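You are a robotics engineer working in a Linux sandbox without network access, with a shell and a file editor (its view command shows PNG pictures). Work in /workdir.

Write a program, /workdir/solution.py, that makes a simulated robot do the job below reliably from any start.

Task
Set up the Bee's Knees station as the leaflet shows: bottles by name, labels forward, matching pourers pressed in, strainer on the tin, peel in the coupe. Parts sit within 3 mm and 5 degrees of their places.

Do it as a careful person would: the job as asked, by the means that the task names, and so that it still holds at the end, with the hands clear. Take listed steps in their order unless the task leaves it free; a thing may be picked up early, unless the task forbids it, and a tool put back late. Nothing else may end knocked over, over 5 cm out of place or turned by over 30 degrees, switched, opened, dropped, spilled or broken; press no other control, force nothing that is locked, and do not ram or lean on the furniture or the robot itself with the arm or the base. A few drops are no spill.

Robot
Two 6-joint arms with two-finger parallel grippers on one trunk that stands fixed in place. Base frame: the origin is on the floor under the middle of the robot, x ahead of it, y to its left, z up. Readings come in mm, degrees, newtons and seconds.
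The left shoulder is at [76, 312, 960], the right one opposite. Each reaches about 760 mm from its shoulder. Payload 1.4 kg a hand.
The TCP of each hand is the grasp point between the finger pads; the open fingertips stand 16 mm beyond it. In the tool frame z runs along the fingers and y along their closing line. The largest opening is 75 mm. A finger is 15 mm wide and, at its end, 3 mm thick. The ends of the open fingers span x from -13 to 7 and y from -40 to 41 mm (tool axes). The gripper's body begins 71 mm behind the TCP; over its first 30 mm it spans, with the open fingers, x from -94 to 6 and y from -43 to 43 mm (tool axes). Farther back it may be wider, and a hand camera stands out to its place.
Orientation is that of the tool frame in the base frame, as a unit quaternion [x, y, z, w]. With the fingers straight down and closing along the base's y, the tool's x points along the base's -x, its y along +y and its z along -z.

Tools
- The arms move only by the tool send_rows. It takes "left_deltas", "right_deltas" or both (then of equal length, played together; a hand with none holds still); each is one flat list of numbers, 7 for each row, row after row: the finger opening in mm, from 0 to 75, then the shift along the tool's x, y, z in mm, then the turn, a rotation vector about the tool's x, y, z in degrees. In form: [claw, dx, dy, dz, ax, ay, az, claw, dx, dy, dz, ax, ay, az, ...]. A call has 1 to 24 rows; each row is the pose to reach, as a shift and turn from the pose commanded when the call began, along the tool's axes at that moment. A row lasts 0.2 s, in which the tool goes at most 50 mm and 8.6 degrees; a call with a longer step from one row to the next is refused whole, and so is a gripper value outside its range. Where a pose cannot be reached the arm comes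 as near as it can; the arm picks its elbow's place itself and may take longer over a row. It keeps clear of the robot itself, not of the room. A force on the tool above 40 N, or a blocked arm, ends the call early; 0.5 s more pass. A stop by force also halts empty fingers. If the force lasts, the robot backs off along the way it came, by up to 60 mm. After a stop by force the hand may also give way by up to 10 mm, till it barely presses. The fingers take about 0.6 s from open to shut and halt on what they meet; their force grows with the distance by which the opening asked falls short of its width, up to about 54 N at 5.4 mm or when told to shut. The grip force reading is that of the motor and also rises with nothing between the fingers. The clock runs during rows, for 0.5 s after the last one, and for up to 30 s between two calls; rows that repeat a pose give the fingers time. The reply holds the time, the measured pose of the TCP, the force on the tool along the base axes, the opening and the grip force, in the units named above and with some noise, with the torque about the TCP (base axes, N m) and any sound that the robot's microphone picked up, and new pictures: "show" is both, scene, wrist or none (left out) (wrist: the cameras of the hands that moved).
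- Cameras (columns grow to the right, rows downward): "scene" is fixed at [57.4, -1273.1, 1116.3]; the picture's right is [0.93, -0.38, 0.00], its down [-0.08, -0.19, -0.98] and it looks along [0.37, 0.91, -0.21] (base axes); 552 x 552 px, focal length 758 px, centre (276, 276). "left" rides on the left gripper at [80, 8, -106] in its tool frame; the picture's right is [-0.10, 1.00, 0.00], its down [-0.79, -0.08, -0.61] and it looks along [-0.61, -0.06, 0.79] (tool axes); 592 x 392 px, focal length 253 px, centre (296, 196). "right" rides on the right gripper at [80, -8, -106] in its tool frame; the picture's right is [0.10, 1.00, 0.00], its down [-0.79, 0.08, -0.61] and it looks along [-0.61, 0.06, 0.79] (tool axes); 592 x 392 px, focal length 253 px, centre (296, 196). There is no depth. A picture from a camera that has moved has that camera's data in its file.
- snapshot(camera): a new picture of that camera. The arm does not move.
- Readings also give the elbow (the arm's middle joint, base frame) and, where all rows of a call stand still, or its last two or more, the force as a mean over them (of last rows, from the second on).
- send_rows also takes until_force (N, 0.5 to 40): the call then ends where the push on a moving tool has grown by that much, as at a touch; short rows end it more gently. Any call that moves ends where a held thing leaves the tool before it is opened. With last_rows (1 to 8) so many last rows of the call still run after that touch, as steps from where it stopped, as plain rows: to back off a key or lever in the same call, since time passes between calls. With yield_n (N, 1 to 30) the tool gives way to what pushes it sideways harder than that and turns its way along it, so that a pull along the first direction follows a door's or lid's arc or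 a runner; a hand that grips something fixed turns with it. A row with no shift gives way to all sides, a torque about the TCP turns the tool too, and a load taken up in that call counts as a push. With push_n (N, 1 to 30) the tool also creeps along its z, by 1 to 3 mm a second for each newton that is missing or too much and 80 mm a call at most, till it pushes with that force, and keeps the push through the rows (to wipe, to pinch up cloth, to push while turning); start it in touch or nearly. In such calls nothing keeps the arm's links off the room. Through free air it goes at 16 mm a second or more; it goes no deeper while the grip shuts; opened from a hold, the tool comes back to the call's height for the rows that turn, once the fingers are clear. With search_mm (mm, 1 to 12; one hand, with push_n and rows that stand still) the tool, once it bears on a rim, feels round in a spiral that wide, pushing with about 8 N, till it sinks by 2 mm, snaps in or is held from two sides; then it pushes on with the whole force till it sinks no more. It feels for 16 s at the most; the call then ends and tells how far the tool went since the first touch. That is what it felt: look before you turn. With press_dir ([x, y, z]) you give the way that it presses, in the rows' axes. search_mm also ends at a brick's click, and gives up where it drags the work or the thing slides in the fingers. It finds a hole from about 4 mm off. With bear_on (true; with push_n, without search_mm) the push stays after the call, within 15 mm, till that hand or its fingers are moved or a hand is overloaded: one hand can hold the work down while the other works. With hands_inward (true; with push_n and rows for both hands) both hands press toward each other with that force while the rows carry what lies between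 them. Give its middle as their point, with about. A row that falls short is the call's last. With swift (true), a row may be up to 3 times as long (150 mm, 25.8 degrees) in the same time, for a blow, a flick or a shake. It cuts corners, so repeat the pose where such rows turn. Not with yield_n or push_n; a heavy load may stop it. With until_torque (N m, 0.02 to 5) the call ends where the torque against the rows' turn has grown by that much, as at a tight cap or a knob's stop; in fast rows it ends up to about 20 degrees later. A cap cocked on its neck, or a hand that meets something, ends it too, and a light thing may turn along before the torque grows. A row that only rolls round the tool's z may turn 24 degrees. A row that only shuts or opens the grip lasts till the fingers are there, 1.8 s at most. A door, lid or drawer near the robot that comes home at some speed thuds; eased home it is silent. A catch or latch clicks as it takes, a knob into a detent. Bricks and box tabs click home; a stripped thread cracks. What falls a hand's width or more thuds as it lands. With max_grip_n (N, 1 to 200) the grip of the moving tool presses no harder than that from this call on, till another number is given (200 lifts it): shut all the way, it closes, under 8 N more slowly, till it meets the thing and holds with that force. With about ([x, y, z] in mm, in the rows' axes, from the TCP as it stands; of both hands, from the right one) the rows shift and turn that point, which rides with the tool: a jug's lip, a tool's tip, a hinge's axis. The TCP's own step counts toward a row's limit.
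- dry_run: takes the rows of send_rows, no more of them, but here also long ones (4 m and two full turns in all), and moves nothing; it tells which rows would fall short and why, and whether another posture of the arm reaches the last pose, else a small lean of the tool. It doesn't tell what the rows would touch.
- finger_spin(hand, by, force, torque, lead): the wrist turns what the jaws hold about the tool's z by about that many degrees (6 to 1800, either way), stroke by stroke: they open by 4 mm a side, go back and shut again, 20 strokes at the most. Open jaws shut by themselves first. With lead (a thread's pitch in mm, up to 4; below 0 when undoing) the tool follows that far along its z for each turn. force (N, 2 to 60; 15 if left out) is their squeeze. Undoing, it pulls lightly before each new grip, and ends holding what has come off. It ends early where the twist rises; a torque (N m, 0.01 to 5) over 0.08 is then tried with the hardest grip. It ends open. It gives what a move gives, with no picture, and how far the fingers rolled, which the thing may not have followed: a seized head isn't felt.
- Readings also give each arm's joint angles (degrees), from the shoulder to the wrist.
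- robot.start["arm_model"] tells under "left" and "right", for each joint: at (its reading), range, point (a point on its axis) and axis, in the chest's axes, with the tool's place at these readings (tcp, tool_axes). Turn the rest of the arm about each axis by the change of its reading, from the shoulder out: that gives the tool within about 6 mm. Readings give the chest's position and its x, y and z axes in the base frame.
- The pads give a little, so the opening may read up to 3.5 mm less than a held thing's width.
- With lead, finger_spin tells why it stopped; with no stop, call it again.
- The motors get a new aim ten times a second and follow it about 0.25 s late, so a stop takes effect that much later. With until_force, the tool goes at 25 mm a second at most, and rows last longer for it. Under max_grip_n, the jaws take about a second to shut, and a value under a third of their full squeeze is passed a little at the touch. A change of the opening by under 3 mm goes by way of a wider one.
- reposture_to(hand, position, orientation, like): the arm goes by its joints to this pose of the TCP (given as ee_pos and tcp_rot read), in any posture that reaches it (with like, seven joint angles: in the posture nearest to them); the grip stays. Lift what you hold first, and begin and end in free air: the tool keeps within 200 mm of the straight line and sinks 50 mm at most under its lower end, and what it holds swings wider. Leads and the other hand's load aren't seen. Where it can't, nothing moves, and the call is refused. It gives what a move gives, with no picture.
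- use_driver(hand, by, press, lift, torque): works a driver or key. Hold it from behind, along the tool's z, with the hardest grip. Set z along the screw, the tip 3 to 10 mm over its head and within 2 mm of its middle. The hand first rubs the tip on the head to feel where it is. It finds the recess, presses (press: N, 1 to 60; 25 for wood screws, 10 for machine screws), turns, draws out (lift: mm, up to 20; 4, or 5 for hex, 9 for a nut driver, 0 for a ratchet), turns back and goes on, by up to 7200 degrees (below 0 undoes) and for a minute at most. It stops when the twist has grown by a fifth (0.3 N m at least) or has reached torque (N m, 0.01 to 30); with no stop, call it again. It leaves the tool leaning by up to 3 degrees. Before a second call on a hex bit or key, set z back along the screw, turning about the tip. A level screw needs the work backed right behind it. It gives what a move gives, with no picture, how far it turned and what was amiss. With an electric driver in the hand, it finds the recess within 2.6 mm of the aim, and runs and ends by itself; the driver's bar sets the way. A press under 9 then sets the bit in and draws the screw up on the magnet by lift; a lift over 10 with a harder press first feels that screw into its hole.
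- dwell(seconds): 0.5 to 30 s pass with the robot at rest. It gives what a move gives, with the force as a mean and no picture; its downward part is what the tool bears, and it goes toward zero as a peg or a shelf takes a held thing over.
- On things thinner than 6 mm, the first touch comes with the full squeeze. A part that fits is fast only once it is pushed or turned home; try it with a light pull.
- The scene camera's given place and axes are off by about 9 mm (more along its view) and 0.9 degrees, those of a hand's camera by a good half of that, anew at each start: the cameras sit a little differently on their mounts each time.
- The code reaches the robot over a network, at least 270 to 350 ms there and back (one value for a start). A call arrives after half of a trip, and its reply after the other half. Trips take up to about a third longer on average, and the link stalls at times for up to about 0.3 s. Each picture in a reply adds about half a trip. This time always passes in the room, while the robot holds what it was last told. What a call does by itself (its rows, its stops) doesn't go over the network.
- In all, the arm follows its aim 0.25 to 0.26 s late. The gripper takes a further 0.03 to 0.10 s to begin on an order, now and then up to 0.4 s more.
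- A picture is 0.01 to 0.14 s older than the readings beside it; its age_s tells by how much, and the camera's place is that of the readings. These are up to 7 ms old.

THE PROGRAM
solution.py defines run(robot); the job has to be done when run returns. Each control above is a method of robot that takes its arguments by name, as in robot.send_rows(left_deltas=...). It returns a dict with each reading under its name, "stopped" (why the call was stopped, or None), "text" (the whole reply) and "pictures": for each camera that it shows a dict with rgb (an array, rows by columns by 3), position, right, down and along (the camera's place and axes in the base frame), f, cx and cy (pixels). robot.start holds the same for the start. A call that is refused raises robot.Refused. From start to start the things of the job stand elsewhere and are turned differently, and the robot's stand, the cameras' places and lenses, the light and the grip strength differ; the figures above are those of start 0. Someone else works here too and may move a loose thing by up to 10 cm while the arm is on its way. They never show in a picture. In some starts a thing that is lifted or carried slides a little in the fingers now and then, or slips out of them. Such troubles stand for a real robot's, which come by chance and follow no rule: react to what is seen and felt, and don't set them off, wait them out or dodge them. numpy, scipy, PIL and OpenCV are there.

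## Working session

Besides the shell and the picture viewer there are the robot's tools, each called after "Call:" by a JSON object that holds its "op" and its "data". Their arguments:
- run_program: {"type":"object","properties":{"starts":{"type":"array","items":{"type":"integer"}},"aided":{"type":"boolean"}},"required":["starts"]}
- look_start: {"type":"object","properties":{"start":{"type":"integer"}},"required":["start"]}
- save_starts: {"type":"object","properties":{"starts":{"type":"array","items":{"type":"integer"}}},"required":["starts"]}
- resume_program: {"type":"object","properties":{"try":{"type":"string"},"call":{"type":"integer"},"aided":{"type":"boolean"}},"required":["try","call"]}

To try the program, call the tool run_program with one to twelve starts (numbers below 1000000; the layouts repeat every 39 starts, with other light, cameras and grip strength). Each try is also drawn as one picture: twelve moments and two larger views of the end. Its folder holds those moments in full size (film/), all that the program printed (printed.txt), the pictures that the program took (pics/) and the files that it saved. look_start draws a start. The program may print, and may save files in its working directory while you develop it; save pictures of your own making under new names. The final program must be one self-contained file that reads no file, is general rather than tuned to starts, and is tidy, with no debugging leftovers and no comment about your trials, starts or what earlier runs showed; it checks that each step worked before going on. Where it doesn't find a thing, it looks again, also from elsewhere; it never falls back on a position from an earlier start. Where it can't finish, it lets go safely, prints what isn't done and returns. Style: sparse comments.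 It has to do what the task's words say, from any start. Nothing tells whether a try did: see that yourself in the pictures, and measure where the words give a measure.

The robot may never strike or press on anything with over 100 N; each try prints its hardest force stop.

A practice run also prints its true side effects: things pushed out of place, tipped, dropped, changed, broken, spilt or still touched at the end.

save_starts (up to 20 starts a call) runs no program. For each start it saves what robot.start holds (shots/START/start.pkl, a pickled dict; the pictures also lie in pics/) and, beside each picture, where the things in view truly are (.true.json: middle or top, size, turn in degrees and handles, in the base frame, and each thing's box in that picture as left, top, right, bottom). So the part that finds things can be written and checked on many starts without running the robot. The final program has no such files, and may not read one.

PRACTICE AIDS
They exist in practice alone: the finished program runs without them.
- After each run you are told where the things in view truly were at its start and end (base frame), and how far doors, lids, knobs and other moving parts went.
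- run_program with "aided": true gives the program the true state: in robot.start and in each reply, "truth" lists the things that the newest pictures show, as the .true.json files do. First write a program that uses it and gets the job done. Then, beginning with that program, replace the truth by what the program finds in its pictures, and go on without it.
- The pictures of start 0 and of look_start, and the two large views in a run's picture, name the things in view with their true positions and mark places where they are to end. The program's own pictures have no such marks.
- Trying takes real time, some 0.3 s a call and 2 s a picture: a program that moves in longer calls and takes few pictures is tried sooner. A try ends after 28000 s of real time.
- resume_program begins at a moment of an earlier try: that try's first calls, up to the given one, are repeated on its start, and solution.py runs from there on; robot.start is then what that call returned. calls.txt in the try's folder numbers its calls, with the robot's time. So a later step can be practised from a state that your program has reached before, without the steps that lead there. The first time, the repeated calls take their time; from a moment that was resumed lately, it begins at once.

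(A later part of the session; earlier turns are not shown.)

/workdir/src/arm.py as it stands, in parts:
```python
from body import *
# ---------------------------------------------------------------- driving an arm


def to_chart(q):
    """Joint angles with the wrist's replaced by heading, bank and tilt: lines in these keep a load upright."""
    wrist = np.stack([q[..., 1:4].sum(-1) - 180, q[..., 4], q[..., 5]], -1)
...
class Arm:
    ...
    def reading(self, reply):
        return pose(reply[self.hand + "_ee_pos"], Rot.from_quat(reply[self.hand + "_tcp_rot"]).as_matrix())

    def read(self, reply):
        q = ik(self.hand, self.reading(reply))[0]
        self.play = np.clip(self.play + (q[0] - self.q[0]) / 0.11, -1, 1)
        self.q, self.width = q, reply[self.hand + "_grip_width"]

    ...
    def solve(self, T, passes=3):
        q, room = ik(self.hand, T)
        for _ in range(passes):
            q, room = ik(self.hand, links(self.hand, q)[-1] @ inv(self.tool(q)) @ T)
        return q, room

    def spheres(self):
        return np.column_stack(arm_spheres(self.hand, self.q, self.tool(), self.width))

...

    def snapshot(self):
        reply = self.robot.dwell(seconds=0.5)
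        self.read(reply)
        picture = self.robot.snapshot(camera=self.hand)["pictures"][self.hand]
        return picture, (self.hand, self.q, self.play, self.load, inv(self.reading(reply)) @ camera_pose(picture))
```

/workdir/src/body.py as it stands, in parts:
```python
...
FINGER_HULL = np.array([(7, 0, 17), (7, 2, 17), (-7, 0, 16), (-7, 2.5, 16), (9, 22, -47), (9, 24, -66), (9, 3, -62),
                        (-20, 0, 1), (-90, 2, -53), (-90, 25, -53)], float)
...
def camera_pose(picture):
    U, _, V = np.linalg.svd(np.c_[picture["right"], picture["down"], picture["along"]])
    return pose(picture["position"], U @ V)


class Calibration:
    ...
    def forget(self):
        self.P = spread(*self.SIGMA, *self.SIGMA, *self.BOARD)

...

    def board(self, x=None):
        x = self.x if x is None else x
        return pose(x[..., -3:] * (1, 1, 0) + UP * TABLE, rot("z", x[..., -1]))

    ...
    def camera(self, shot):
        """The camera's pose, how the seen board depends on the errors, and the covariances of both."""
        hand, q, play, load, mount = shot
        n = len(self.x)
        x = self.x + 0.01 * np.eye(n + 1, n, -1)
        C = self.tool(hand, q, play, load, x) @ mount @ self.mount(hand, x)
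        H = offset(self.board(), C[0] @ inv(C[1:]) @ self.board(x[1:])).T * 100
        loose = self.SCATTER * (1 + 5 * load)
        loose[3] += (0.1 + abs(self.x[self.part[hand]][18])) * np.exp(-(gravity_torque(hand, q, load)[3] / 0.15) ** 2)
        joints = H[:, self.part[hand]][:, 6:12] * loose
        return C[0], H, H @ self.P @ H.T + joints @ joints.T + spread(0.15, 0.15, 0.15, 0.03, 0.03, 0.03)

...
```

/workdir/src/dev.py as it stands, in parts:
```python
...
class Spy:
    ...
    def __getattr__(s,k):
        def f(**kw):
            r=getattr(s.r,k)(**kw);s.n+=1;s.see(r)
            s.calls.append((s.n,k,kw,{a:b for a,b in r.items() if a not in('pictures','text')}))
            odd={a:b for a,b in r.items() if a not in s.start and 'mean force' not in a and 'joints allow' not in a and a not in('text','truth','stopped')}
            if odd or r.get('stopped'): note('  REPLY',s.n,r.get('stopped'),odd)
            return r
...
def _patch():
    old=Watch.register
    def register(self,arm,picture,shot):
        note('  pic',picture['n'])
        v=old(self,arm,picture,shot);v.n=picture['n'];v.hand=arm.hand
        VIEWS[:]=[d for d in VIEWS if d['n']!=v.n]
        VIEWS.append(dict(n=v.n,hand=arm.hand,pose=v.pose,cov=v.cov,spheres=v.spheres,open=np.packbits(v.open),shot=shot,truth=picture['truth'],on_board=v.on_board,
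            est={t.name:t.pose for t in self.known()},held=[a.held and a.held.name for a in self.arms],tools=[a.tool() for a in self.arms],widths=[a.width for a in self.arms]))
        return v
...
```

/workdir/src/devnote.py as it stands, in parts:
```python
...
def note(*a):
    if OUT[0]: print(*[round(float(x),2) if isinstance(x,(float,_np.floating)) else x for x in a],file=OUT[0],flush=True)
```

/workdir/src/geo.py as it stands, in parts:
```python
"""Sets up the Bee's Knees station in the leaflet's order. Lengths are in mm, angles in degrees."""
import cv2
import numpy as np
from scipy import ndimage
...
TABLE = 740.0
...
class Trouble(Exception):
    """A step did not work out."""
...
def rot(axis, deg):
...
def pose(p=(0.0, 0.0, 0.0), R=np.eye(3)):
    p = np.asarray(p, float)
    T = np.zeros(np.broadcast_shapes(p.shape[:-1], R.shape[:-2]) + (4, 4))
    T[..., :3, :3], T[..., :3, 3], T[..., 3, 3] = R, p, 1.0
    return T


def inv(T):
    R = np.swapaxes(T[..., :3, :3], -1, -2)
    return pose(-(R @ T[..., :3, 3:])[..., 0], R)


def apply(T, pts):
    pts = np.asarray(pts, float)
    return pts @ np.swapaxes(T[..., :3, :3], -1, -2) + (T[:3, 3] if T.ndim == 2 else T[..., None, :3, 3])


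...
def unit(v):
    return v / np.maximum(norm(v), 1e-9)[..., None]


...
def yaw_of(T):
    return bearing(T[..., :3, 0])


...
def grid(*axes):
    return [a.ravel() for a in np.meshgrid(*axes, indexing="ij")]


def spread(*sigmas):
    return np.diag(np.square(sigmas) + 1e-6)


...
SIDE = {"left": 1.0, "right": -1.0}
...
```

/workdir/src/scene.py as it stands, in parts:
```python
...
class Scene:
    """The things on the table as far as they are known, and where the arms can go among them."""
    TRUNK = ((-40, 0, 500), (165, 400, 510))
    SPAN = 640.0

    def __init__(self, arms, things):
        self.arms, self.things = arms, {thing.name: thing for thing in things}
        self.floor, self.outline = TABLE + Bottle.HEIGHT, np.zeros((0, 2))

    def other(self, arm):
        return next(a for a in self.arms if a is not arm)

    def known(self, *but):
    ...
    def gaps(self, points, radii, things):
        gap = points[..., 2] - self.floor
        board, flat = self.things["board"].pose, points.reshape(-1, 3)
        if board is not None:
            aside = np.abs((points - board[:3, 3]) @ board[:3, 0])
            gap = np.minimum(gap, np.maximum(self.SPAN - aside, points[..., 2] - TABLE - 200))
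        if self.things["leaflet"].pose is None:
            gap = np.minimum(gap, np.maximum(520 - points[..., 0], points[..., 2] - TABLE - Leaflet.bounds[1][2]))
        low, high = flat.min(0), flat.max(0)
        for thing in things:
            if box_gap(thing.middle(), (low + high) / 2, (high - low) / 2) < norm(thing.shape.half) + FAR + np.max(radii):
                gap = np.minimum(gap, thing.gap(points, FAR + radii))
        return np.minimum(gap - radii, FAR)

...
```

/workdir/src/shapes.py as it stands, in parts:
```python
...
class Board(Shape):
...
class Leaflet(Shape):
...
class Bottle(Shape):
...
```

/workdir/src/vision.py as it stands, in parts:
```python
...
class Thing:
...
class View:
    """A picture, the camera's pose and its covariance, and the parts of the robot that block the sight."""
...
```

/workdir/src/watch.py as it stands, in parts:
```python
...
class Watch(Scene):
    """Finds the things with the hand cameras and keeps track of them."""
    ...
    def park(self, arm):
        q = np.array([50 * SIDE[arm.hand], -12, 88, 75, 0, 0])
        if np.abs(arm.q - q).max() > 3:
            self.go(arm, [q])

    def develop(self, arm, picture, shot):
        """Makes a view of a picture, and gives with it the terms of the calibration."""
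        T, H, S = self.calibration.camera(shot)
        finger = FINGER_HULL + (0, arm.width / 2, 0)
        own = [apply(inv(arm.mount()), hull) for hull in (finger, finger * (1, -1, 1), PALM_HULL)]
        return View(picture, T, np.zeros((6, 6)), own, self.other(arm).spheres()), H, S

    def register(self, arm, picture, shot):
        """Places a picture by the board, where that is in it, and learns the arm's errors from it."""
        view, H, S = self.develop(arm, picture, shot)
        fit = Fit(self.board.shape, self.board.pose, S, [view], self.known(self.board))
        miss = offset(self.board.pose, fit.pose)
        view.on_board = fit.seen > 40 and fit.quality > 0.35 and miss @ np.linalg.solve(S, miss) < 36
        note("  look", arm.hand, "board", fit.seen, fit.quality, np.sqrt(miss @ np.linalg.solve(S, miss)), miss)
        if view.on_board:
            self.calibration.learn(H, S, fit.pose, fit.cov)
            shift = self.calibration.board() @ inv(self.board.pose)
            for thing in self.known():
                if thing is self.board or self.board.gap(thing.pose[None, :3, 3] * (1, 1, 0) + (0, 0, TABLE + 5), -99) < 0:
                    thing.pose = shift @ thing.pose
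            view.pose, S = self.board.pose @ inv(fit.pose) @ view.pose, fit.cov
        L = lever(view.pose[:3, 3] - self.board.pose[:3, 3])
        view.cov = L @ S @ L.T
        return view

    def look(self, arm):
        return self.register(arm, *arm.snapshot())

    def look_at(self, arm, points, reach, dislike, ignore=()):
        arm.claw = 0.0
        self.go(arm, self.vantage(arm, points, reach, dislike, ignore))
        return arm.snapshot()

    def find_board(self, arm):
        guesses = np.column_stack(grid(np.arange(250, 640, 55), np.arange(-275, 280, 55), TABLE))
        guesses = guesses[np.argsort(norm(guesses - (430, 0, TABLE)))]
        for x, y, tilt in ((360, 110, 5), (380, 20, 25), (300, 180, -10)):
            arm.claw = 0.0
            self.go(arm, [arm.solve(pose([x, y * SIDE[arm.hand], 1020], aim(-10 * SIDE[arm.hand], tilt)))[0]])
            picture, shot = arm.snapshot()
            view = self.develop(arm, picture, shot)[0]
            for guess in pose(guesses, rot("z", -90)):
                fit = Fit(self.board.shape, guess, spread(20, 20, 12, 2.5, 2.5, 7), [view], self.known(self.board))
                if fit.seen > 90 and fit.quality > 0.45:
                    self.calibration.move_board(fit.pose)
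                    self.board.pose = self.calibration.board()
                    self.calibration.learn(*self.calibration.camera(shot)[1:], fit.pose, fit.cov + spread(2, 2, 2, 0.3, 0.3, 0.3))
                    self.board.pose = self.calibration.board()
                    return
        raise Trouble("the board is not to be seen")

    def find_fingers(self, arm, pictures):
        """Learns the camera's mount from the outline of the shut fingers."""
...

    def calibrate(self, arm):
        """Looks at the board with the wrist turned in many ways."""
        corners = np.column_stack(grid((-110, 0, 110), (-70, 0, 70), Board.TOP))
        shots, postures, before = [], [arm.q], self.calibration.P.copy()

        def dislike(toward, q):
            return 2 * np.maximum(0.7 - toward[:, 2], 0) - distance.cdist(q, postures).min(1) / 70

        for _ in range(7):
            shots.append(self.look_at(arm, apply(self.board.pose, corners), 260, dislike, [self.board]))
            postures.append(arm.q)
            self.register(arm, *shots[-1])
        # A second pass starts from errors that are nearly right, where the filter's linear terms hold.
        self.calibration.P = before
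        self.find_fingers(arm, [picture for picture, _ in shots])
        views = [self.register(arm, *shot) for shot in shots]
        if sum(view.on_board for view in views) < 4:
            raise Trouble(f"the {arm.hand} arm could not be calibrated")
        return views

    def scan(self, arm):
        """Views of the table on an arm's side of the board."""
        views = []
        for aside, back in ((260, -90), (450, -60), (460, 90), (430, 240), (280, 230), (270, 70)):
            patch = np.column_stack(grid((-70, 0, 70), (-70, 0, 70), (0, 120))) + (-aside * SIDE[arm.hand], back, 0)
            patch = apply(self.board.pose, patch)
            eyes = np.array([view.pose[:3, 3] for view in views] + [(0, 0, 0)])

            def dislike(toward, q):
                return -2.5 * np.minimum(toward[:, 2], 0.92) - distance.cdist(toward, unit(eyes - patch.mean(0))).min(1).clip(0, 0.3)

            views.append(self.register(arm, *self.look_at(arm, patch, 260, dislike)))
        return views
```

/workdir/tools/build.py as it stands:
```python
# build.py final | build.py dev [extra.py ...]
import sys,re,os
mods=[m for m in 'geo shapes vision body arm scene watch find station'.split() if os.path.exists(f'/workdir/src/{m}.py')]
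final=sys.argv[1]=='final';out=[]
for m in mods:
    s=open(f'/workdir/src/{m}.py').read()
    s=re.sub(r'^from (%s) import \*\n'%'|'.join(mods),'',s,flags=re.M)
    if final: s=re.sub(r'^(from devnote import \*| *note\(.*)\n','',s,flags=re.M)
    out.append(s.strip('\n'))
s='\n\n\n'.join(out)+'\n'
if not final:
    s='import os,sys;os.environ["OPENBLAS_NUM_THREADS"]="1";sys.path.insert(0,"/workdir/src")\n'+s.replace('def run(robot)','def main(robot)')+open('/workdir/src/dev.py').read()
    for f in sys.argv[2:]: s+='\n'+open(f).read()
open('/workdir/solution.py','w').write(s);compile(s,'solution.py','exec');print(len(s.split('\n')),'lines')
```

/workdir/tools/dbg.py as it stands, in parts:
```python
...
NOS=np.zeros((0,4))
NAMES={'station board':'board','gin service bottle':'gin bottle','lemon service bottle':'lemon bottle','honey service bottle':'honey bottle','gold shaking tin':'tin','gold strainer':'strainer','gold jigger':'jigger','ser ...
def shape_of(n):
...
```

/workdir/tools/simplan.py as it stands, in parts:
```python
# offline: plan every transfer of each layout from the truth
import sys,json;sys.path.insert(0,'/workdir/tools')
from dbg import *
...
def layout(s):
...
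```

View /workdir/v/a.png

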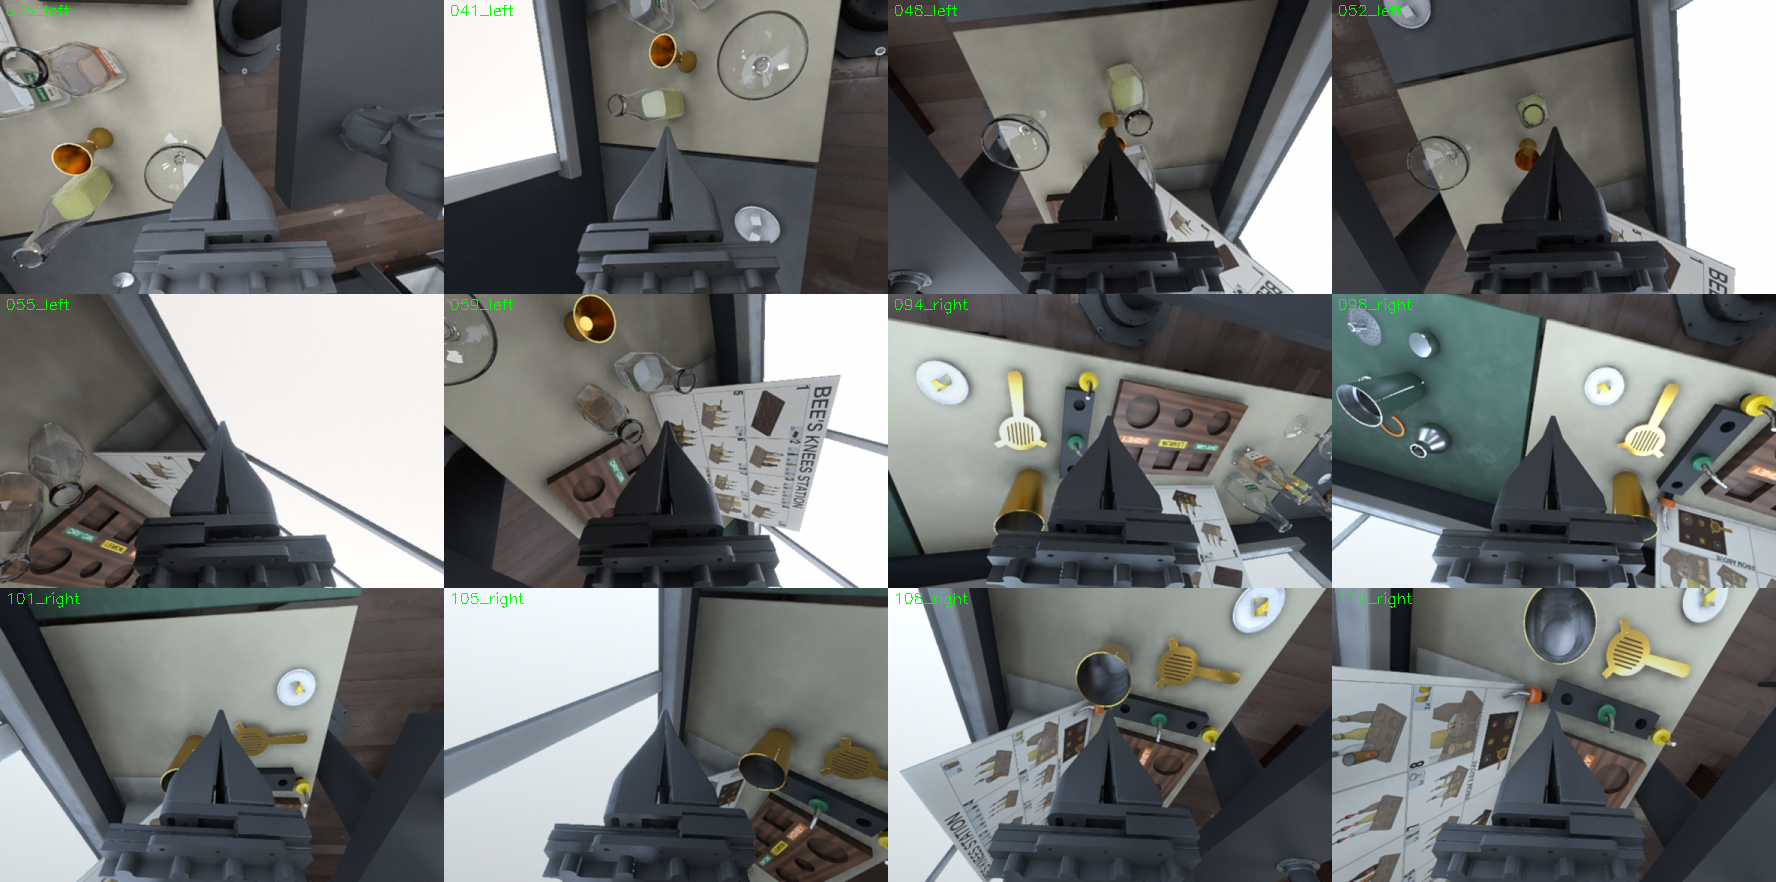

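```bash
cd /workdir; sed -i "s/'pourer holder':'holder'}/'pourer holder':'holder','peel dish':'dish','station leaflet':'leaflet'}/" tools/dbg.py; sed -i "s/a not in('text','truth','stopped')/a not in('text','truth','stopped','taken')/" src/dev.py
python - <<'E'
import sys;sys.path.insert(0,'/workdir/tools')
from simplan import *
D={}
for s in range(39):
    th=layout(s);B=th['board'].pose
    for n,t in th.items():
        if t.pose is not None: D.setdefault(n,[]).append(np.r_[t.pose[:2,3]-B[:2,3],yaw_of(t.pose)])
for n,d in D.items(): d=np.array(d);print(n,np.percentile(d[:,0],[0,50,100]).round(),np.percentile(d[:,1],[0,50,100]).round(),np.percentile(d[:,2],[0,50,100]).round())
for s in (18,21):
    print({n:t.pose[:2,3].round().tolist() for n,t in layout(s).items()})
s=open('src/watch.py').read()
a=s.index("    def calibrate");
s=s[:a]+'''    def calibrate(self):
        """Looks at the board with each wrist turned in many ways."""
        corners, shots = np.column_stack(grid((-110, 0, 110), (-70, 0, 70), Board.TOP)), {}
        for arm in self.arms:
            self.park(self.other(arm))
            if self.board.pose is None:
                self.find_board(arm)
            shots[arm], postures = [], [arm.q]

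            def dislike(toward, q):
                return 2 * np.maximum(0.7 - toward[:, 2], 0) - distance.cdist(q, postures).min(1) / 70

            while len(shots[arm]) < 7:
                if len(postures) > 14:
                    raise Trouble(f"the {arm.hand} arm could not be calibrated")
                shot = self.look_at(arm, apply(self.board.pose, corners), 260, dislike, [self.board])
                postures.append(arm.q)
                if self.register(arm, *shot).on_board:
                    shots[arm].append(shot)
        # A second pass starts from errors that are nearly right, where the filter's linear terms hold.
        self.calibration.forget()
        for arm in self.arms:
            self.find_fingers(arm, [picture for picture, _ in shots[arm]])
            for shot in shots[arm]:
                self.register(arm, *shot)
        self.calibration.anchor()
        return [self.register(arm, *shot) for arm in self.arms for shot in shots[arm]]

    def scan(self, arm):
        """Views of the table on an arm's side of the board."""
        self.park(self.other(arm))
        views = []
        for ahead, aside in ((-60, 250), (-50, 410), (70, 400), (190, 370), (170, 270), (50, 270)):
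            patch = np.column_stack(grid((-70, 0, 70), (-70, 0, 70), (0, 120))) + self.board.pose[:3, 3]
            patch += (ahead, aside * SIDE[arm.hand], 0)
            used = unit(np.array([view.pose[:3, 3] for view in views] + [(0, 0, 0)]) - patch.mean(0))

            def dislike(toward, q):
                return -2.5 * np.minimum(toward[:, 2], 0.88) - distance.cdist(toward, used).min(1).clip(0, 0.4)

            views.append(self.register(arm, *self.look_at(arm, patch, 260, dislike)))
        return views
'''
s=s.replace('''        T, H, S = self.calibration.camera(shot)
        finger = FINGER_HULL + (0, arm.width / 2, 0)''','''        T, H, S = self.calibration.camera(shot)
        finger = FINGER_HULL + (0, shot.width / 2, 0)''')
s=s.replace("def develop(self, arm, picture, shot)","def develop(self, arm, shot)").replace("View(picture, T, np.zeros((6, 6)), own, self.other(arm).spheres())","View(shot.picture, T, np.zeros((6, 6)), own, shot.spheres)")
s=s.replace("def register(self, arm, picture, shot)","def register(self, arm, shot)").replace("self.develop(arm, picture, shot)","self.develop(arm, shot)")
s=s.replace("*arm.snapshot()","arm.snapshot(self.other(arm))").replace("return arm.snapshot()","return arm.snapshot(self.other(arm))").replace("picture, shot = arm.snapshot()","shot = arm.snapshot(self.other(arm))")
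s=s.replace("*shot)","shot)").replace("*self.look_at(","self.look_at(").replace("[picture for picture, _ in shots[arm]]","[shot.picture for shot in shots[arm]]")
open('src/watch.py','w').write(s)
s=open('src/arm.py').read()
s=s.replace("def snapshot(self):","def snapshot(self, other):").replace("        return picture, (self.hand, self.q, self.play, self.load, inv(self.reading(reply)) @ camera_pose(picture))","        mount = inv(self.reading(reply)) @ camera_pose(picture)\n        return Shot(self.hand, self.q, self.play, self.load, mount, self.width, other.spheres(), picture)")
s=s.replace("driving an arm\n\n","driving an arm\n\nShot = namedtuple(\"Shot\", \"hand q play load mount width spheres picture\")\n\n")
open('src/arm.py','w').write(s)
s=open('src/geo.py').read()
s=s.replace('"""\nimport cv2','"""\nfrom collections import namedtuple\n\nimport cv2',1)
open('src/geo.py','w').write(s)
s=open('src/body.py').read()
s=s.replace("mount = shot\n","mount = shot[:5]\n").replace('''    def board(self, x=None):''','''    def anchor(self):
        """Ties the frame to the board as it stands, so that places already found stay valid."""
        self.P = self.P - self.P[:, -3:] @ np.linalg.solve(self.P[-3:, -3:] + spread(0, 0, 0), self.P[-3:])

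    def board(self, x=None):''')
open('src/body.py','w').write(s)
s=open('src/dev.py').read()
s=s.replace("def register(self,arm,picture,shot):\n        note('  pic',picture['n'])\n        v=old(self,arm,picture,shot)","def register(self,arm,shot):\n        picture=shot.picture;note('  pic',picture['n'])\n        v=old(self,arm,shot);cv2.imwrite('view%d.png'%picture['n'],v.rgb[:,:,::-1])").replace("shot=shot,","shot=tuple(shot[:6]),")
open('src/dev.py','w').write(s)
s=open('src/scene.py').read()
s=s.replace('''        board, flat = self.things["board"].pose, points.reshape(-1, 3)
        if board is not None:
            aside = np.abs((points - board[:3, 3]) @ board[:3, 0])
            gap = np.minimum(gap, np.maximum(self.SPAN - aside, points[..., 2] - TABLE - 200))
        if self.things["leaflet"].pose is None:
            gap = np.minimum(gap, np.maximum(520 - points[..., 0], points[..., 2] - TABLE - Leaflet.bounds[1][2]))
''','''        leaflet, flat = self.things["leaflet"].pose, points.reshape(-1, 3)
        if leaflet is None:
            gap = np.minimum(gap, self.front - points[..., 0])
        else:
            p = apply(inv(leaflet), points)
            gap = np.minimum(gap, np.minimum(self.WALL - p[..., 1], np.maximum(self.SPAN - np.abs(p[..., 0]), p[..., 2] - 180)))
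''').replace("    SPAN = 640.0\n","    SPAN, WALL = 640.0, 110.0\n").replace("self.floor, self.outline = TABLE + Bottle.HEIGHT, np","self.floor, self.front, self.outline = TABLE + Bottle.HEIGHT, 520.0, np")
open('src/scene.py','w').write(s)
s=open('src/watch.py').read()
s=s.replace('''                    self.board.pose = self.calibration.board()
                    return
''','''                    self.board.pose = self.calibration.board()
                    self.front = self.board.pose[0, 3] + 200
                    return
''')
open('src/watch.py','w').write(s)
E
cat > src/x_scan.py <<'E'
def main(robot):
    w=Watch(robot,[Thing('board',Board()),Thing('leaflet',Leaflet())])
    w.calibrate()
    t=robot.truth['station leaflet'];w.things['leaflet'].pose=pose(t['centre'][:2]+[TABLE],rot('z',t['yaw']))
    for arm in w.arms[::-1]:
        w.scan(arm)
        note(w.calibration.x[w.calibration.part[arm.hand]],w.calibration.x[-3:],robot.truth['station board']['centre'],robot.truth['station board']['yaw'])
E
python tools/build.py dev src/x_scan.py
```

```text
board [0. 0. 0.] [0. 0. 0.] [-102.  -90.  -84.]
gin bottle [ 46. 152. 269.] [223. 282. 345.] [-180.  -68.  171.]
lemon bottle [-76.  92. 277.] [284. 388. 458.] [-177.   23.  178.]
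honey bottle [-61.  30.  72.] [194. 228. 324.] [-166.   -4.  179.]
tin [ 75. 177. 268.] [-420. -347. -278.] [-178.  -13.  179.]
strainer [-100.   23.  138.] [-368. -310. -286.] [-180. -176.  180.]
jigger [-119.  -53.  223.] [197. 241. 473.] [-133.   71.  167.]
coupe [-98. -47.  67.] [303. 381. 443.] [-177.   14.  175.]
peel [-112.  -14.   57.] [-505. -428. -323.] [-105.  -71.  -41.]
green pourer [-42.  -1.  29.] [-261. -212. -190.] [-100.  -90.  -83.]
yellow pourer [-160. -107.  -41.] [-319. -213. -135.] [-180.  -88.  176.]
orange pourer [-28.  79. 209.] [-326. -216. -183.] [-173.  -90.  169.]
holder [-42.  -0.  29.] [-261. -212. -190.] [-100.  -90.  -83.]
leaflet [213. 225. 249.] [-96.   0.  24.] [-95. -90. -84.]
dish [-112.  -17.   57.] [-505. -429. -323.] [-118.    0.    0.]
{'board': [494.0, 110.0], 'gin bottle': [703.0, 352.0], 'lemon bottle': [586.0, 481.0], 'honey bottle': [511.0, 338.0], 'tin': [762.0, -226.0], 'strainer': [531.0, -213.0], 'jigger': [710.0, 443.0], 'coupe': [457.0, 441.0], 'peel': [501.0, -336.0], 'green pourer': [500.0, -110.0], 'yellow pourer': [372.0, -209.0], 'orange pourer': [570.0, -110.0], 'dish': [501.0, -336.0], 'leaflet': [719.0, 118.0], 'holder': [500.0, -110.0]}
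{'board': [447.0, -49.0], 'gin bottle': [670.0, 179.0], 'lemon bottle': [565.0, 304.0], 'honey bottle': [483.0, 155.0], 'tin': [586.0, -403.0], 'strainer': [448.0, -413.0], 'jigger': [408.0, 180.0], 'coupe': [456.0, 288.0], 'peel': [472.0, -554.0], 'green pourer': [450.0, -310.0], 'yellow pourer': [322.0, -306.0], 'orange pourer': [520.0, -310.0], 'holder': [450.0, -310.0], 'leaflet': [672.0, -41.0], 'dish': [472.0, -554.0]}
1365 lines
```

Call:
{"op": "run_program", "data": {"starts": [5,12,15,18,19,21,22,30,31,9], "aided": true}}

```text
start 5: the program ran to its end; ended at 187 s after 95 calls; force stops 0; side effects: none; picture: runs/010_start5/film.png
truly, at the start (base frame, mm): station board middle [497.0, -100.0, 752.0], turned -95.0 degrees; gin service bottle middle [678.0, 170.0, 825.0], turned -97.0 degrees; lemon service bottle middle [654.0, 285.0, 825.0], turned 99.0 degrees; honey service bottle middle [530.0, 129.0, 825.0], turned 78.0 degrees; gold shaking tin middle [674.0, -475.0, 800.0], turned -54.0 degrees; gold strainer middle [459.0, -409.0, 746.0], turned 180.0 degrees; gold jigger middle [419.0, 188.0, 786.0], turned 102.0 degrees; service coupe middle [468.0, 311.0, 799.0], turned 49.0 degrees; lemon peel curl middle [403.0, -511.0, 752.0], turned -71.0 degrees; green pourer middle [500.0, -309.0, 788.0], turned -90.0 degrees; yellow pourer middle [387.0, -292.0, 782.0], turned -180.0 degrees; orange pourer middle [706.0, -363.0, 782.0], turned 70.0 degrees; pourer holder middle [500.0, -310.0, 752.0], turned -90.0 degrees; peel dish middle [405.0, -510.0, 744.0], turned -91.0 degrees; station leaflet middle [734.0, -100.0, 873.0], turned -90.0 degrees
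truly, at the end (base frame, mm): station board middle [497.0, -100.0, 752.0], turned -95.0 degrees; gin service bottle middle [678.0, 170.0, 825.0], turned -97.0 degrees; lemon service bottle middle [654.0, 285.0, 825.0], turned 99.0 degrees; honey service bottle middle [530.0, 129.0, 825.0], turned 78.0 degrees; gold shaking tin middle [674.0, -475.0, 800.0], turned -54.0 degrees; gold strainer middle [459.0, -409.0, 746.0], turned 180.0 degrees; gold jigger middle [419.0, 188.0, 786.0], turned 102.0 degrees; service coupe middle [468.0, 311.0, 799.0], turned 49.0 degrees; lemon peel curl middle [403.0, -511.0, 752.0], turned -71.0 degrees; green pourer middle [500.0, -309.0, 788.0], turned -90.0 degrees; yellow pourer middle [387.0, -292.0, 782.0], turned -180.0 degrees; orange pourer middle [706.0, -363.0, 782.0], turned 70.0 degrees; station leaflet middle [734.0, -100.0, 873.0], turned -90.0 degrees; peel dish middle [405.0, -510.0, 744.0], turned -91.0 degrees; sugar lump middle [430.0, 543.0, 752.0], turned -75.0 degrees; sugar dish middle [430.0, 560.0, 744.0], turned -90.0 degrees
real 105 cpu 6 calls 95 pics 26

start 12: the program ran to its end; ended at 172 s after 91 calls; force stops 0; side effects: none; picture: runs/010_start12/film.png
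truly, at the start (base frame, mm): station board middle [498.0, -26.0, 752.0], turned -90.0 degrees; gin service bottle middle [767.0, 213.0, 825.0], turned 71.0 degrees; lemon service bottle middle [548.0, 323.0, 825.0], turned -147.0 degrees; honey service bottle middle [570.0, 180.0, 825.0], turned -163.0 degrees; gold shaking tin middle [666.0, -437.0, 800.0], turned 153.0 degrees; gold strainer middle [474.0, -357.0, 746.0], turned 180.0 degrees; gold jigger middle [454.0, 215.0, 786.0], turned 161.0 degrees; service coupe middle [418.0, 321.0, 799.0], turned -61.0 degrees; lemon peel curl middle [481.0, -475.0, 752.0], turned -76.0 degrees; green pourer middle [489.0, -251.0, 788.0], turned -100.0 degrees; yellow pourer middle [420.0, -239.0, 788.0], turned -100.0 degrees; orange pourer middle [558.0, -263.0, 788.0], turned -100.0 degrees; pourer holder middle [489.0, -252.0, 752.0], turned -100.0 degrees; station leaflet middle [720.0, -122.0, 873.0], turned -88.0 degrees
truly, at the end (base frame, mm): station board middle [498.0, -26.0, 752.0], turned -90.0 degrees; gin service bottle middle [767.0, 213.0, 825.0], turned 71.0 degrees; lemon service bottle middle [548.0, 323.0, 825.0], turned -147.0 degrees; honey service bottle middle [570.0, 180.0, 825.0], turned -163.0 degrees; gold shaking tin middle [666.0, -437.0, 800.0], turned 153.0 degrees; gold strainer middle [474.0, -357.0, 746.0], turned 180.0 degrees; gold jigger middle [454.0, 215.0, 786.0], turned 161.0 degrees; service coupe middle [418.0, 321.0, 799.0], turned -61.0 degrees; lemon peel curl middle [481.0, -475.0, 752.0], turned -76.0 degrees; green pourer middle [489.0, -251.0, 788.0], turned -100.0 degrees; yellow pourer middle [420.0, -239.0, 788.0], turned -100.0 degrees; orange pourer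 middle [558.0, -263.0, 788.0], turned -100.0 degrees; sugar lump middle [430.0, 593.0, 752.0], turned -75.0 degrees; peel dish middle [483.0, -475.0, 744.0], turned -96.0 degrees
real 98 cpu 9 calls 91 pics 26

start 15: the program ran to its end; ended at 195 s after 96 calls; force stops 0; side effects: none; picture: runs/010_start15/film.png
truly, at the start (base frame, mm): station board middle [490.0, 2.0, 752.0], turned -102.0 degrees; gin service bottle middle [627.0, 290.0, 825.0], turned -108.0 degrees; lemon service bottle middle [519.0, 390.0, 825.0], turned 178.0 degrees; honey service bottle middle [545.0, 266.0, 825.0], turned 73.0 degrees; gold shaking tin middle [704.0, -324.0, 800.0], turned 175.0 degrees; gold strainer middle [477.0, -315.0, 746.0], turned -180.0 degrees; gold jigger middle [430.0, 242.0, 786.0], turned 55.0 degrees; service coupe middle [392.0, 372.0, 799.0], turned -67.0 degrees; lemon peel curl middle [449.0, -423.0, 752.0], turned -41.0 degrees; green pourer middle [519.0, -223.0, 788.0], turned -89.0 degrees; yellow pourer middle [449.0, -224.0, 788.0], turned -89.0 degrees; orange pourer middle [645.0, -324.0, 756.0], turned 20.0 degrees; peel dish middle [450.0, -421.0, 744.0], turned -61.0 degrees; cobbler cap middle [430.0, -730.0, 752.0], turned -90.0 degrees; pourer holder middle [519.0, -224.0, 752.0], turned -89.0 degrees; station leaflet middle [734.0, 0.0, 873.0], turned -90.0 degrees
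truly, at the end (base frame, mm): station board middle [490.0, 2.0, 752.0], turned -102.0 degrees; gin service bottle middle [627.0, 290.0, 825.0], turned -108.0 degrees; lemon service bottle middle [519.0, 390.0, 825.0], turned 178.0 degrees; honey service bottle middle [545.0, 266.0, 825.0], turned 73.0 degrees; gold shaking tin middle [704.0, -324.0, 800.0], turned 175.0 degrees; gold strainer middle [477.0, -315.0, 746.0], turned -180.0 degrees; gold jigger middle [430.0, 242.0, 786.0], turned 55.0 degrees; service coupe middle [392.0, 372.0, 799.0], turned -67.0 degrees; lemon peel curl middle [449.0, -423.0, 752.0], turned -41.0 degrees; green pourer middle [519.0, -223.0, 788.0], turned -89.0 degrees; yellow pourer middle [449.0, -224.0, 788.0], turned -89.0 degrees; orange pourer middle [645.0, -324.0, 756.0], turned 20.0 degrees; sugar lump middle [430.0, 643.0, 752.0], turned -75.0 degrees; sugar dish middle [430.0, 660.0, 744.0], turned -90.0 degrees; sugar lump middle [430.0, 677.0, 752.0], turned -105.0 degrees; peel dish middle [450.0, -421.0, 744.0], turned -61.0 degrees
real 106 cpu 9 calls 96 pics 26

start 18: the program ran to its end; ended at 192 s after 94 calls; force stops 0; side effects: none; picture: runs/010_start18/film.png
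truly, at the start (base frame, mm): station board middle [494.0, 110.0, 752.0], turned -88.0 degrees; gin service bottle middle [703.0, 352.0, 825.0], turned -180.0 degrees; lemon service bottle middle [586.0, 481.0, 825.0], turned 128.0 degrees; honey service bottle middle [511.0, 338.0, 825.0], turned -97.0 degrees; gold shaking tin middle [762.0, -226.0, 800.0], turned -162.0 degrees; gold strainer middle [494.0, -211.0, 746.0], turned 177.0 degrees; gold jigger middle [710.0, 443.0, 786.0], turned 156.0 degrees; service coupe middle [457.0, 441.0, 799.0], turned 77.0 degrees; lemon peel curl middle [501.0, -336.0, 752.0], turned -77.0 degrees; green pourer middle [500.0, -109.0, 788.0], turned -90.0 degrees; yellow pourer middle [371.0, -208.0, 782.0], turned -48.0 degrees; orange pourer middle [570.0, -109.0, 788.0], turned -90.0 degrees; peel dish middle [503.0, -336.0, 744.0], turned -98.0 degrees; cobbler cap middle [430.0, -630.0, 752.0], turned -90.0 degrees; cobbler tin middle [520.0, -680.0, 795.0], turned -90.0 degrees; sugar lump middle [430.0, 743.0, 752.0], turned -75.0 degrees
truly, at the end (base frame, mm): station board middle [494.0, 110.0, 752.0], turned -88.0 degrees; gin service bottle middle [703.0, 352.0, 825.0], turned -180.0 degrees; lemon service bottle middle [586.0, 481.0, 825.0], turned 128.0 degrees; honey service bottle middle [511.0, 338.0, 825.0], turned -97.0 degrees; gold shaking tin middle [762.0, -226.0, 800.0], turned -162.0 degrees; gold strainer middle [494.0, -211.0, 746.0], turned 177.0 degrees; gold jigger middle [710.0, 443.0, 786.0], turned 156.0 degrees; service coupe middle [457.0, 441.0, 799.0], turned 77.0 degrees; lemon peel curl middle [501.0, -336.0, 752.0], turned -77.0 degrees; yellow pourer middle [371.0, -208.0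, 782.0], turned -48.0 degrees; orange pourer middle [570.0, -109.0, 788.0], turned -90.0 degrees; station leaflet middle [725.0, 91.0, 873.0], turned -88.0 degrees; cobbler cap middle [430.0, -630.0, 752.0], turned -90.0 degrees
real 108 cpu 7 calls 94 pics 26

start 19: the program ran to its end; ended at 185 s after 93 calls; force stops 0; side effects: none; picture: runs/010_start19/film.png
truly, at the start (base frame, mm): station board middle [458.0, 17.0, 752.0], turned -91.0 degrees; gin service bottle middle [591.0, 279.0, 825.0], turned -9.0 degrees; lemon service bottle middle [582.0, 377.0, 825.0], turned -44.0 degrees; honey service bottle middle [466.0, 267.0, 825.0], turned -90.0 degrees; gold shaking tin middle [646.0, -331.0, 800.0], turned 131.0 degrees; gold strainer middle [395.0, -311.0, 746.0], turned 0.0 degrees; gold jigger middle [368.0, 223.0, 786.0], turned 35.0 degrees; service coupe middle [391.0, 384.0, 799.0], turned -107.0 degrees; green pourer middle [450.0, -209.0, 788.0], turned -90.0 degrees; yellow pourer middle [334.0, -196.0, 782.0], turned 13.0 degrees; orange pourer middle [583.0, -232.0, 754.0], turned 54.0 degrees; pourer holder middle [450.0, -210.0, 752.0], turned -90.0 degrees; station leaflet middle [684.0, 0.0, 873.0], turned -90.0 degrees; peel dish middle [382.0, -449.0, 744.0], turned -107.0 degrees
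truly, at the end (base frame, mm): station board middle [458.0, 17.0, 752.0], turned -91.0 degrees; gin service bottle middle [591.0, 279.0, 825.0], turned -9.0 degrees; lemon service bottle middle [582.0, 377.0, 825.0], turned -44.0 degrees; honey service bottle middle [466.0, 267.0, 825.0], turned -90.0 degrees; gold shaking tin middle [646.0, -331.0, 800.0], turned 131.0 degrees; gold strainer middle [395.0, -311.0, 746.0], turned 0.0 degrees; gold jigger middle [368.0, 223.0, 786.0], turned 35.0 degrees; service coupe middle [391.0, 384.0, 799.0], turned -107.0 degrees; green pourer middle [450.0, -209.0, 788.0], turned -90.0 degrees; yellow pourer middle [334.0, -196.0, 782.0], turned 13.0 degrees; orange pourer middle [583.0, -232.0, 754.0], turned 54.0 degrees; station leaflet middle [684.0, 0.0, 873.0], turned -90.0 degrees; peel dish middle [382.0, -449.0, 744.0], turned -107.0 degrees; cobbler cap middle [380.0, -730.0, 752.0], turned -90.0 degrees
real 103 cpu 6 calls 93 pics 26

start 21: the program ran to its end; ended at 192 s after 96 calls; force stops 0; side effects: none; picture: runs/010_start21/film.png
truly, at the start (base frame, mm): station board middle [447.0, -49.0, 752.0], turned -88.0 degrees; gin service bottle middle [670.0, 179.0, 825.0], turned 42.0 degrees; lemon service bottle middle [565.0, 304.0, 825.0], turned 70.0 degrees; honey service bottle middle [483.0, 155.0, 825.0], turned 169.0 degrees; gold shaking tin middle [586.0, -403.0, 800.0], turned -112.0 degrees; gold strainer middle [411.0, -412.0, 746.0], turned 179.0 degrees; gold jigger middle [408.0, 180.0, 786.0], turned -82.0 degrees; service coupe middle [456.0, 288.0, 799.0], turned -13.0 degrees; lemon peel curl middle [472.0, -554.0, 752.0], turned -41.0 degrees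; green pourer middle [450.0, -309.0, 788.0], turned -90.0 degrees; yellow pourer middle [321.0, -305.0, 782.0], turned -48.0 degrees; orange pourer middle [520.0, -309.0, 788.0], turned -90.0 degrees; sugar lump middle [380.0, 543.0, 752.0], turned -75.0 degrees; sugar dish middle [380.0, 560.0, 744.0], turned -90.0 degrees; sugar lump middle [380.0, 577.0, 752.0], turned -105.0 degrees; pourer holder middle [450.0, -310.0, 752.0], turned -90.0 degrees
truly, at the end (base frame, mm): station board middle [447.0, -49.0, 752.0], turned -88.0 degrees; gin service bottle middle [670.0, 179.0, 825.0], turned 42.0 degrees; lemon service bottle middle [565.0, 304.0, 825.0], turned 70.0 degrees; honey service bottle middle [483.0, 155.0, 825.0], turned 169.0 degrees; gold shaking tin middle [586.0, -403.0, 800.0], turned -112.0 degrees; gold strainer middle [411.0, -412.0, 746.0], turned 179.0 degrees; gold jigger middle [408.0, 180.0, 786.0], turned -82.0 degrees; service coupe middle [456.0, 288.0, 799.0], turned -13.0 degrees; lemon peel curl middle [472.0, -554.0, 752.0], turned -41.0 degrees; green pourer middle [450.0, -309.0, 788.0], turned -90.0 degrees; yellow pourer middle [321.0, -305.0, 782.0], turned -48.0 degrees; orange pourer middle [520.0, -309.0, 788.0], turned -90.0 degrees; sugar lump middle [380.0, 543.0, 752.0], turned -75.0 degrees; sugar dish middle [380.0, 560.0, 744.0], turned -90.0 degrees; sugar lump middle [380.0, 577.0, 752.0], turned -105.0 degrees; ice guard middle [570.0, 610.0, 796.0], turned -90.0 degrees
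real 105 cpu 7 calls 96 pics 26

start 22: the program ran to its end; ended at 178 s after 90 calls; force stops 0; side effects: none; picture: runs/010_start22/film.png
truly, at the start (base frame, mm): station board middle [402.0, -52.0, 752.0], turned -95.0 degrees; gin service bottle middle [531.0, 271.0, 825.0], turned 117.0 degrees; lemon service bottle middle [540.0, 361.0, 825.0], turned 74.0 degrees; honey service bottle middle [444.0, 182.0, 825.0], turned 18.0 degrees; gold shaking tin middle [581.0, -361.0, 800.0], turned -53.0 degrees; gold strainer middle [434.0, -356.0, 746.0], turned -173.0 degrees; gold jigger middle [289.0, 199.0, 786.0], turned 164.0 degrees; service coupe middle [386.0, 335.0, 799.0], turned -73.0 degrees; lemon peel curl middle [297.0, -375.0, 752.0], turned -73.0 degrees; green pourer middle [400.0, -259.0, 788.0], turned -90.0 degrees; yellow pourer middle [271.0, -251.0, 782.0], turned -141.0 degrees; orange pourer middle [544.0, -268.0, 755.0], turned 89.0 degrees; pourer holder middle [400.0, -260.0, 752.0], turned -90.0 degrees; sugar lump middle [330.0, 593.0, 752.0], turned -75.0 degrees; sugar dish middle [330.0, 610.0, 744.0], turned -90.0 degrees; sugar lump middle [330.0, 627.0, 752.0], turned -105.0 degrees
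truly, at the end (base frame, mm): station board middle [402.0, -52.0, 752.0], turned -95.0 degrees; gin service bottle middle [531.0, 271.0, 825.0], turned 117.0 degrees; lemon service bottle middle [540.0, 361.0, 825.0], turned 74.0 degrees; honey service bottle middle [444.0, 182.0, 825.0], turned 18.0 degrees; gold shaking tin middle [581.0, -361.0, 800.0], turned -53.0 degrees; gold strainer middle [434.0, -356.0, 746.0], turned -173.0 degrees; gold jigger middle [289.0, 199.0, 786.0], turned 164.0 degrees; service coupe middle [386.0, 335.0, 799.0], turned -73.0 degrees; lemon peel curl middle [297.0, -375.0, 752.0], turned -73.0 degrees; green pourer middle [400.0, -259.0, 788.0], turned -90.0 degrees; yellow pourer middle [271.0, -251.0, 782.0], turned -141.0 degrees; orange pourer middle [544.0, -268.0, 755.0], turned 89.0 degrees; station leaflet middle [634.0, -50.0, 873.0], turned -90.0 degrees; peel dish middle [299.0, -374.0, 744.0], turned -93.0 degrees
real 102 cpu 6 calls 90 pics 26

start 30: the program ran to its end; ended at 193 s after 97 calls; force stops 0; side effects: none; picture: runs/010_start30/film.png
truly, at the start (base frame, mm): station board middle [420.0, -54.0, 752.0], turned -90.0 degrees; gin service bottle middle [626.0, 221.0, 825.0], turned 120.0 degrees; lemon service bottle middle [512.0, 278.0, 825.0], turned 178.0 degrees; honey service bottle middle [413.0, 196.0, 825.0], turned -73.0 degrees; gold shaking tin middle [576.0, -437.0, 800.0], turned -63.0 degrees; gold strainer middle [392.0, -355.0, 746.0], turned -175.0 degrees; gold jigger middle [301.0, 157.0, 786.0], turned -12.0 degrees; service coupe middle [364.0, 359.0, 799.0], turned -61.0 degrees; lemon peel curl middle [405.0, -510.0, 752.0], turned -68.0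 degrees; green pourer middle [398.0, -255.0, 788.0], turned -88.0 degrees; yellow pourer middle [259.0, -194.0, 782.0], turned -44.0 degrees; orange pourer middle [526.0, -252.0, 755.0], turned 169.0 degrees; peel dish middle [407.0, -509.0, 744.0], turned -88.0 degrees; pourer holder middle [398.0, -256.0, 752.0], turned -88.0 degrees; cobbler cap middle [330.0, -780.0, 752.0], turned -90.0 degrees; station leaflet middle [634.0, -50.0, 873.0], turned -90.0 degrees
truly, at the end (base frame, mm): station board middle [420.0, -54.0, 752.0], turned -90.0 degrees; gin service bottle middle [626.0, 221.0, 825.0], turned 120.0 degrees; lemon service bottle middle [512.0, 278.0, 825.0], turned 178.0 degrees; honey service bottle middle [413.0, 196.0, 825.0], turned -73.0 degrees; gold shaking tin middle [576.0, -437.0, 800.0], turned -63.0 degrees; gold strainer middle [392.0, -355.0, 746.0], turned -175.0 degrees; gold jigger middle [301.0, 157.0, 786.0], turned -12.0 degrees; service coupe middle [364.0, 359.0, 799.0], turned -61.0 degrees; lemon peel curl middle [405.0, -510.0, 752.0], turned -68.0 degrees; green pourer middle [398.0, -255.0, 788.0], turned -88.0 degrees; yellow pourer middle [259.0, -194.0, 782.0], turned -44.0 degrees; orange pourer middle [526.0, -252.0, 755.0], turned 169.0 degrees; station leaflet middle [634.0, -50.0, 873.0], turned -90.0 degrees; peel dish middle [407.0, -509.0, 744.0], turned -88.0 degrees
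real 110 cpu 6 calls 97 pics 26

start 31: the program ran to its end; ended at 205 s after 99 calls; force stops 0; side effects: none; picture: runs/010_start31/film.png
truly, at the start (base frame, mm): station board middle [457.0, -8.0, 752.0], turned -91.0 degrees; gin service bottle middle [583.0, 282.0, 825.0], turned -102.0 degrees; lemon service bottle middle [590.0, 398.0, 825.0], turned -41.0 degrees; honey service bottle middle [487.0, 240.0, 825.0], turned -61.0 degrees; gold shaking tin middle [661.0, -289.0, 800.0], turned 7.0 degrees; gold strainer middle [443.0, -306.0, 746.0], turned 178.0 degrees; gold jigger middle [357.0, 231.0, 786.0], turned -111.0 degrees; service coupe middle [465.0, 396.0, 799.0], turned -46.0 degrees; lemon peel curl middle [499.0, -433.0, 752.0], turned -57.0 degrees; green pourer middle [434.0, -211.0, 788.0], turned -89.0 degrees; yellow pourer middle [364.0, -212.0, 788.0], turned -89.0 degrees; orange pourer middle [572.0, -191.0, 772.0], turned 163.0 degrees; sugar lump middle [380.0, 643.0, 752.0], turned -75.0 degrees; sugar dish middle [380.0, 660.0, 744.0], turned -90.0 degrees; sugar lump middle [380.0, 677.0, 752.0], turned -105.0 degrees; pourer holder middle [434.0, -212.0, 752.0], turned -89.0 degrees
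truly, at the end (base frame, mm): station board middle [457.0, -8.0, 752.0], turned -91.0 degrees; gin service bottle middle [583.0, 282.0, 825.0], turned -102.0 degrees; lemon service bottle middle [590.0, 398.0, 825.0], turned -41.0 degrees; honey service bottle middle [487.0, 240.0, 825.0], turned -61.0 degrees; gold shaking tin middle [661.0, -289.0, 800.0], turned 7.0 degrees; gold strainer middle [443.0, -306.0, 746.0], turned 178.0 degrees; gold jigger middle [357.0, 231.0, 786.0], turned -111.0 degrees; service coupe middle [465.0, 396.0, 799.0], turned -46.0 degrees; lemon peel curl middle [499.0, -433.0, 752.0], turned -57.0 degrees; green pourer middle [434.0, -211.0, 788.0], turned -89.0 degrees; yellow pourer middle [364.0, -212.0, 788.0], turned -89.0 degrees; orange pourer middle [572.0, -191.0, 772.0], turned 163.0 degrees; station leaflet middle [684.0, 0.0, 873.0], turned -90.0 degrees; cobbler cap middle [380.0, -730.0, 752.0], turned -90.0 degrees
real 117 cpu 7 calls 99 pics 27

start 9: the program ran to its end; ended at 192 s after 97 calls; force stops 0; side effects: none; picture: runs/010_start9/film.png
truly, at the start (base frame, mm): station board middle [360.0, -59.0, 752.0], turned -92.0 degrees; gin service bottle middle [531.0, 286.0, 825.0], turned 66.0 degrees; lemon service bottle middle [284.0, 258.0, 825.0], turned 1.0 degrees; honey service bottle middle [394.0, 197.0, 825.0], turned -66.0 degrees; gold shaking tin middle [517.0, -418.0, 800.0], turned -89.0 degrees; gold strainer middle [368.0, -354.0, 746.0], turned 178.0 degrees; gold jigger middle [305.0, 155.0, 786.0], turned 60.0 degrees; service coupe middle [305.0, 384.0, 799.0], turned 9.0 degrees; lemon peel curl middle [384.0, -482.0, 752.0], turned -79.0 degrees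; green pourer middle [350.0, -259.0, 788.0], turned -90.0 degrees; yellow pourer middle [208.0, -210.0, 782.0], turned -134.0 degrees; orange pourer middle [420.0, -259.0, 788.0], turned -90.0 degrees; pourer holder middle [350.0, -260.0, 752.0], turned -90.0 degrees; station leaflet middle [584.0, -50.0, 873.0], turned -90.0 degrees
truly, at the end (base frame, mm): station board middle [360.0, -59.0, 752.0], turned -92.0 degrees; gin service bottle middle [531.0, 286.0, 825.0], turned 66.0 degrees; lemon service bottle middle [284.0, 258.0, 825.0], turned 1.0 degrees; honey service bottle middle [394.0, 197.0, 825.0], turned -66.0 degrees; gold shaking tin middle [517.0, -418.0, 800.0], turned -89.0 degrees; gold strainer middle [368.0, -354.0, 746.0], turned 178.0 degrees; gold jigger middle [305.0, 155.0, 786.0], turned 60.0 degrees; service coupe middle [305.0, 384.0, 799.0], turned 9.0 degrees; lemon peel curl middle [384.0, -482.0, 752.0], turned -79.0 degrees; green pourer middle [350.0, -259.0, 788.0], turned -90.0 degrees; yellow pourer middle [208.0, -210.0, 782.0], turned -134.0 degrees; orange pourer middle [420.0, -259.0, 788.0], turned -90.0 degrees; station leaflet middle [584.0, -50.0, 873.0], turned -90.0 degrees; peel dish middle [386.0, -481.0, 744.0], turned -99.0 degrees; pourer holder middle [350.0, -260.0, 752.0], turned -90.0 degrees; cobbler cap middle [280.0, -780.0, 752.0], turned -90.0 degrees
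real 108 cpu 7 calls 97 pics 27
```

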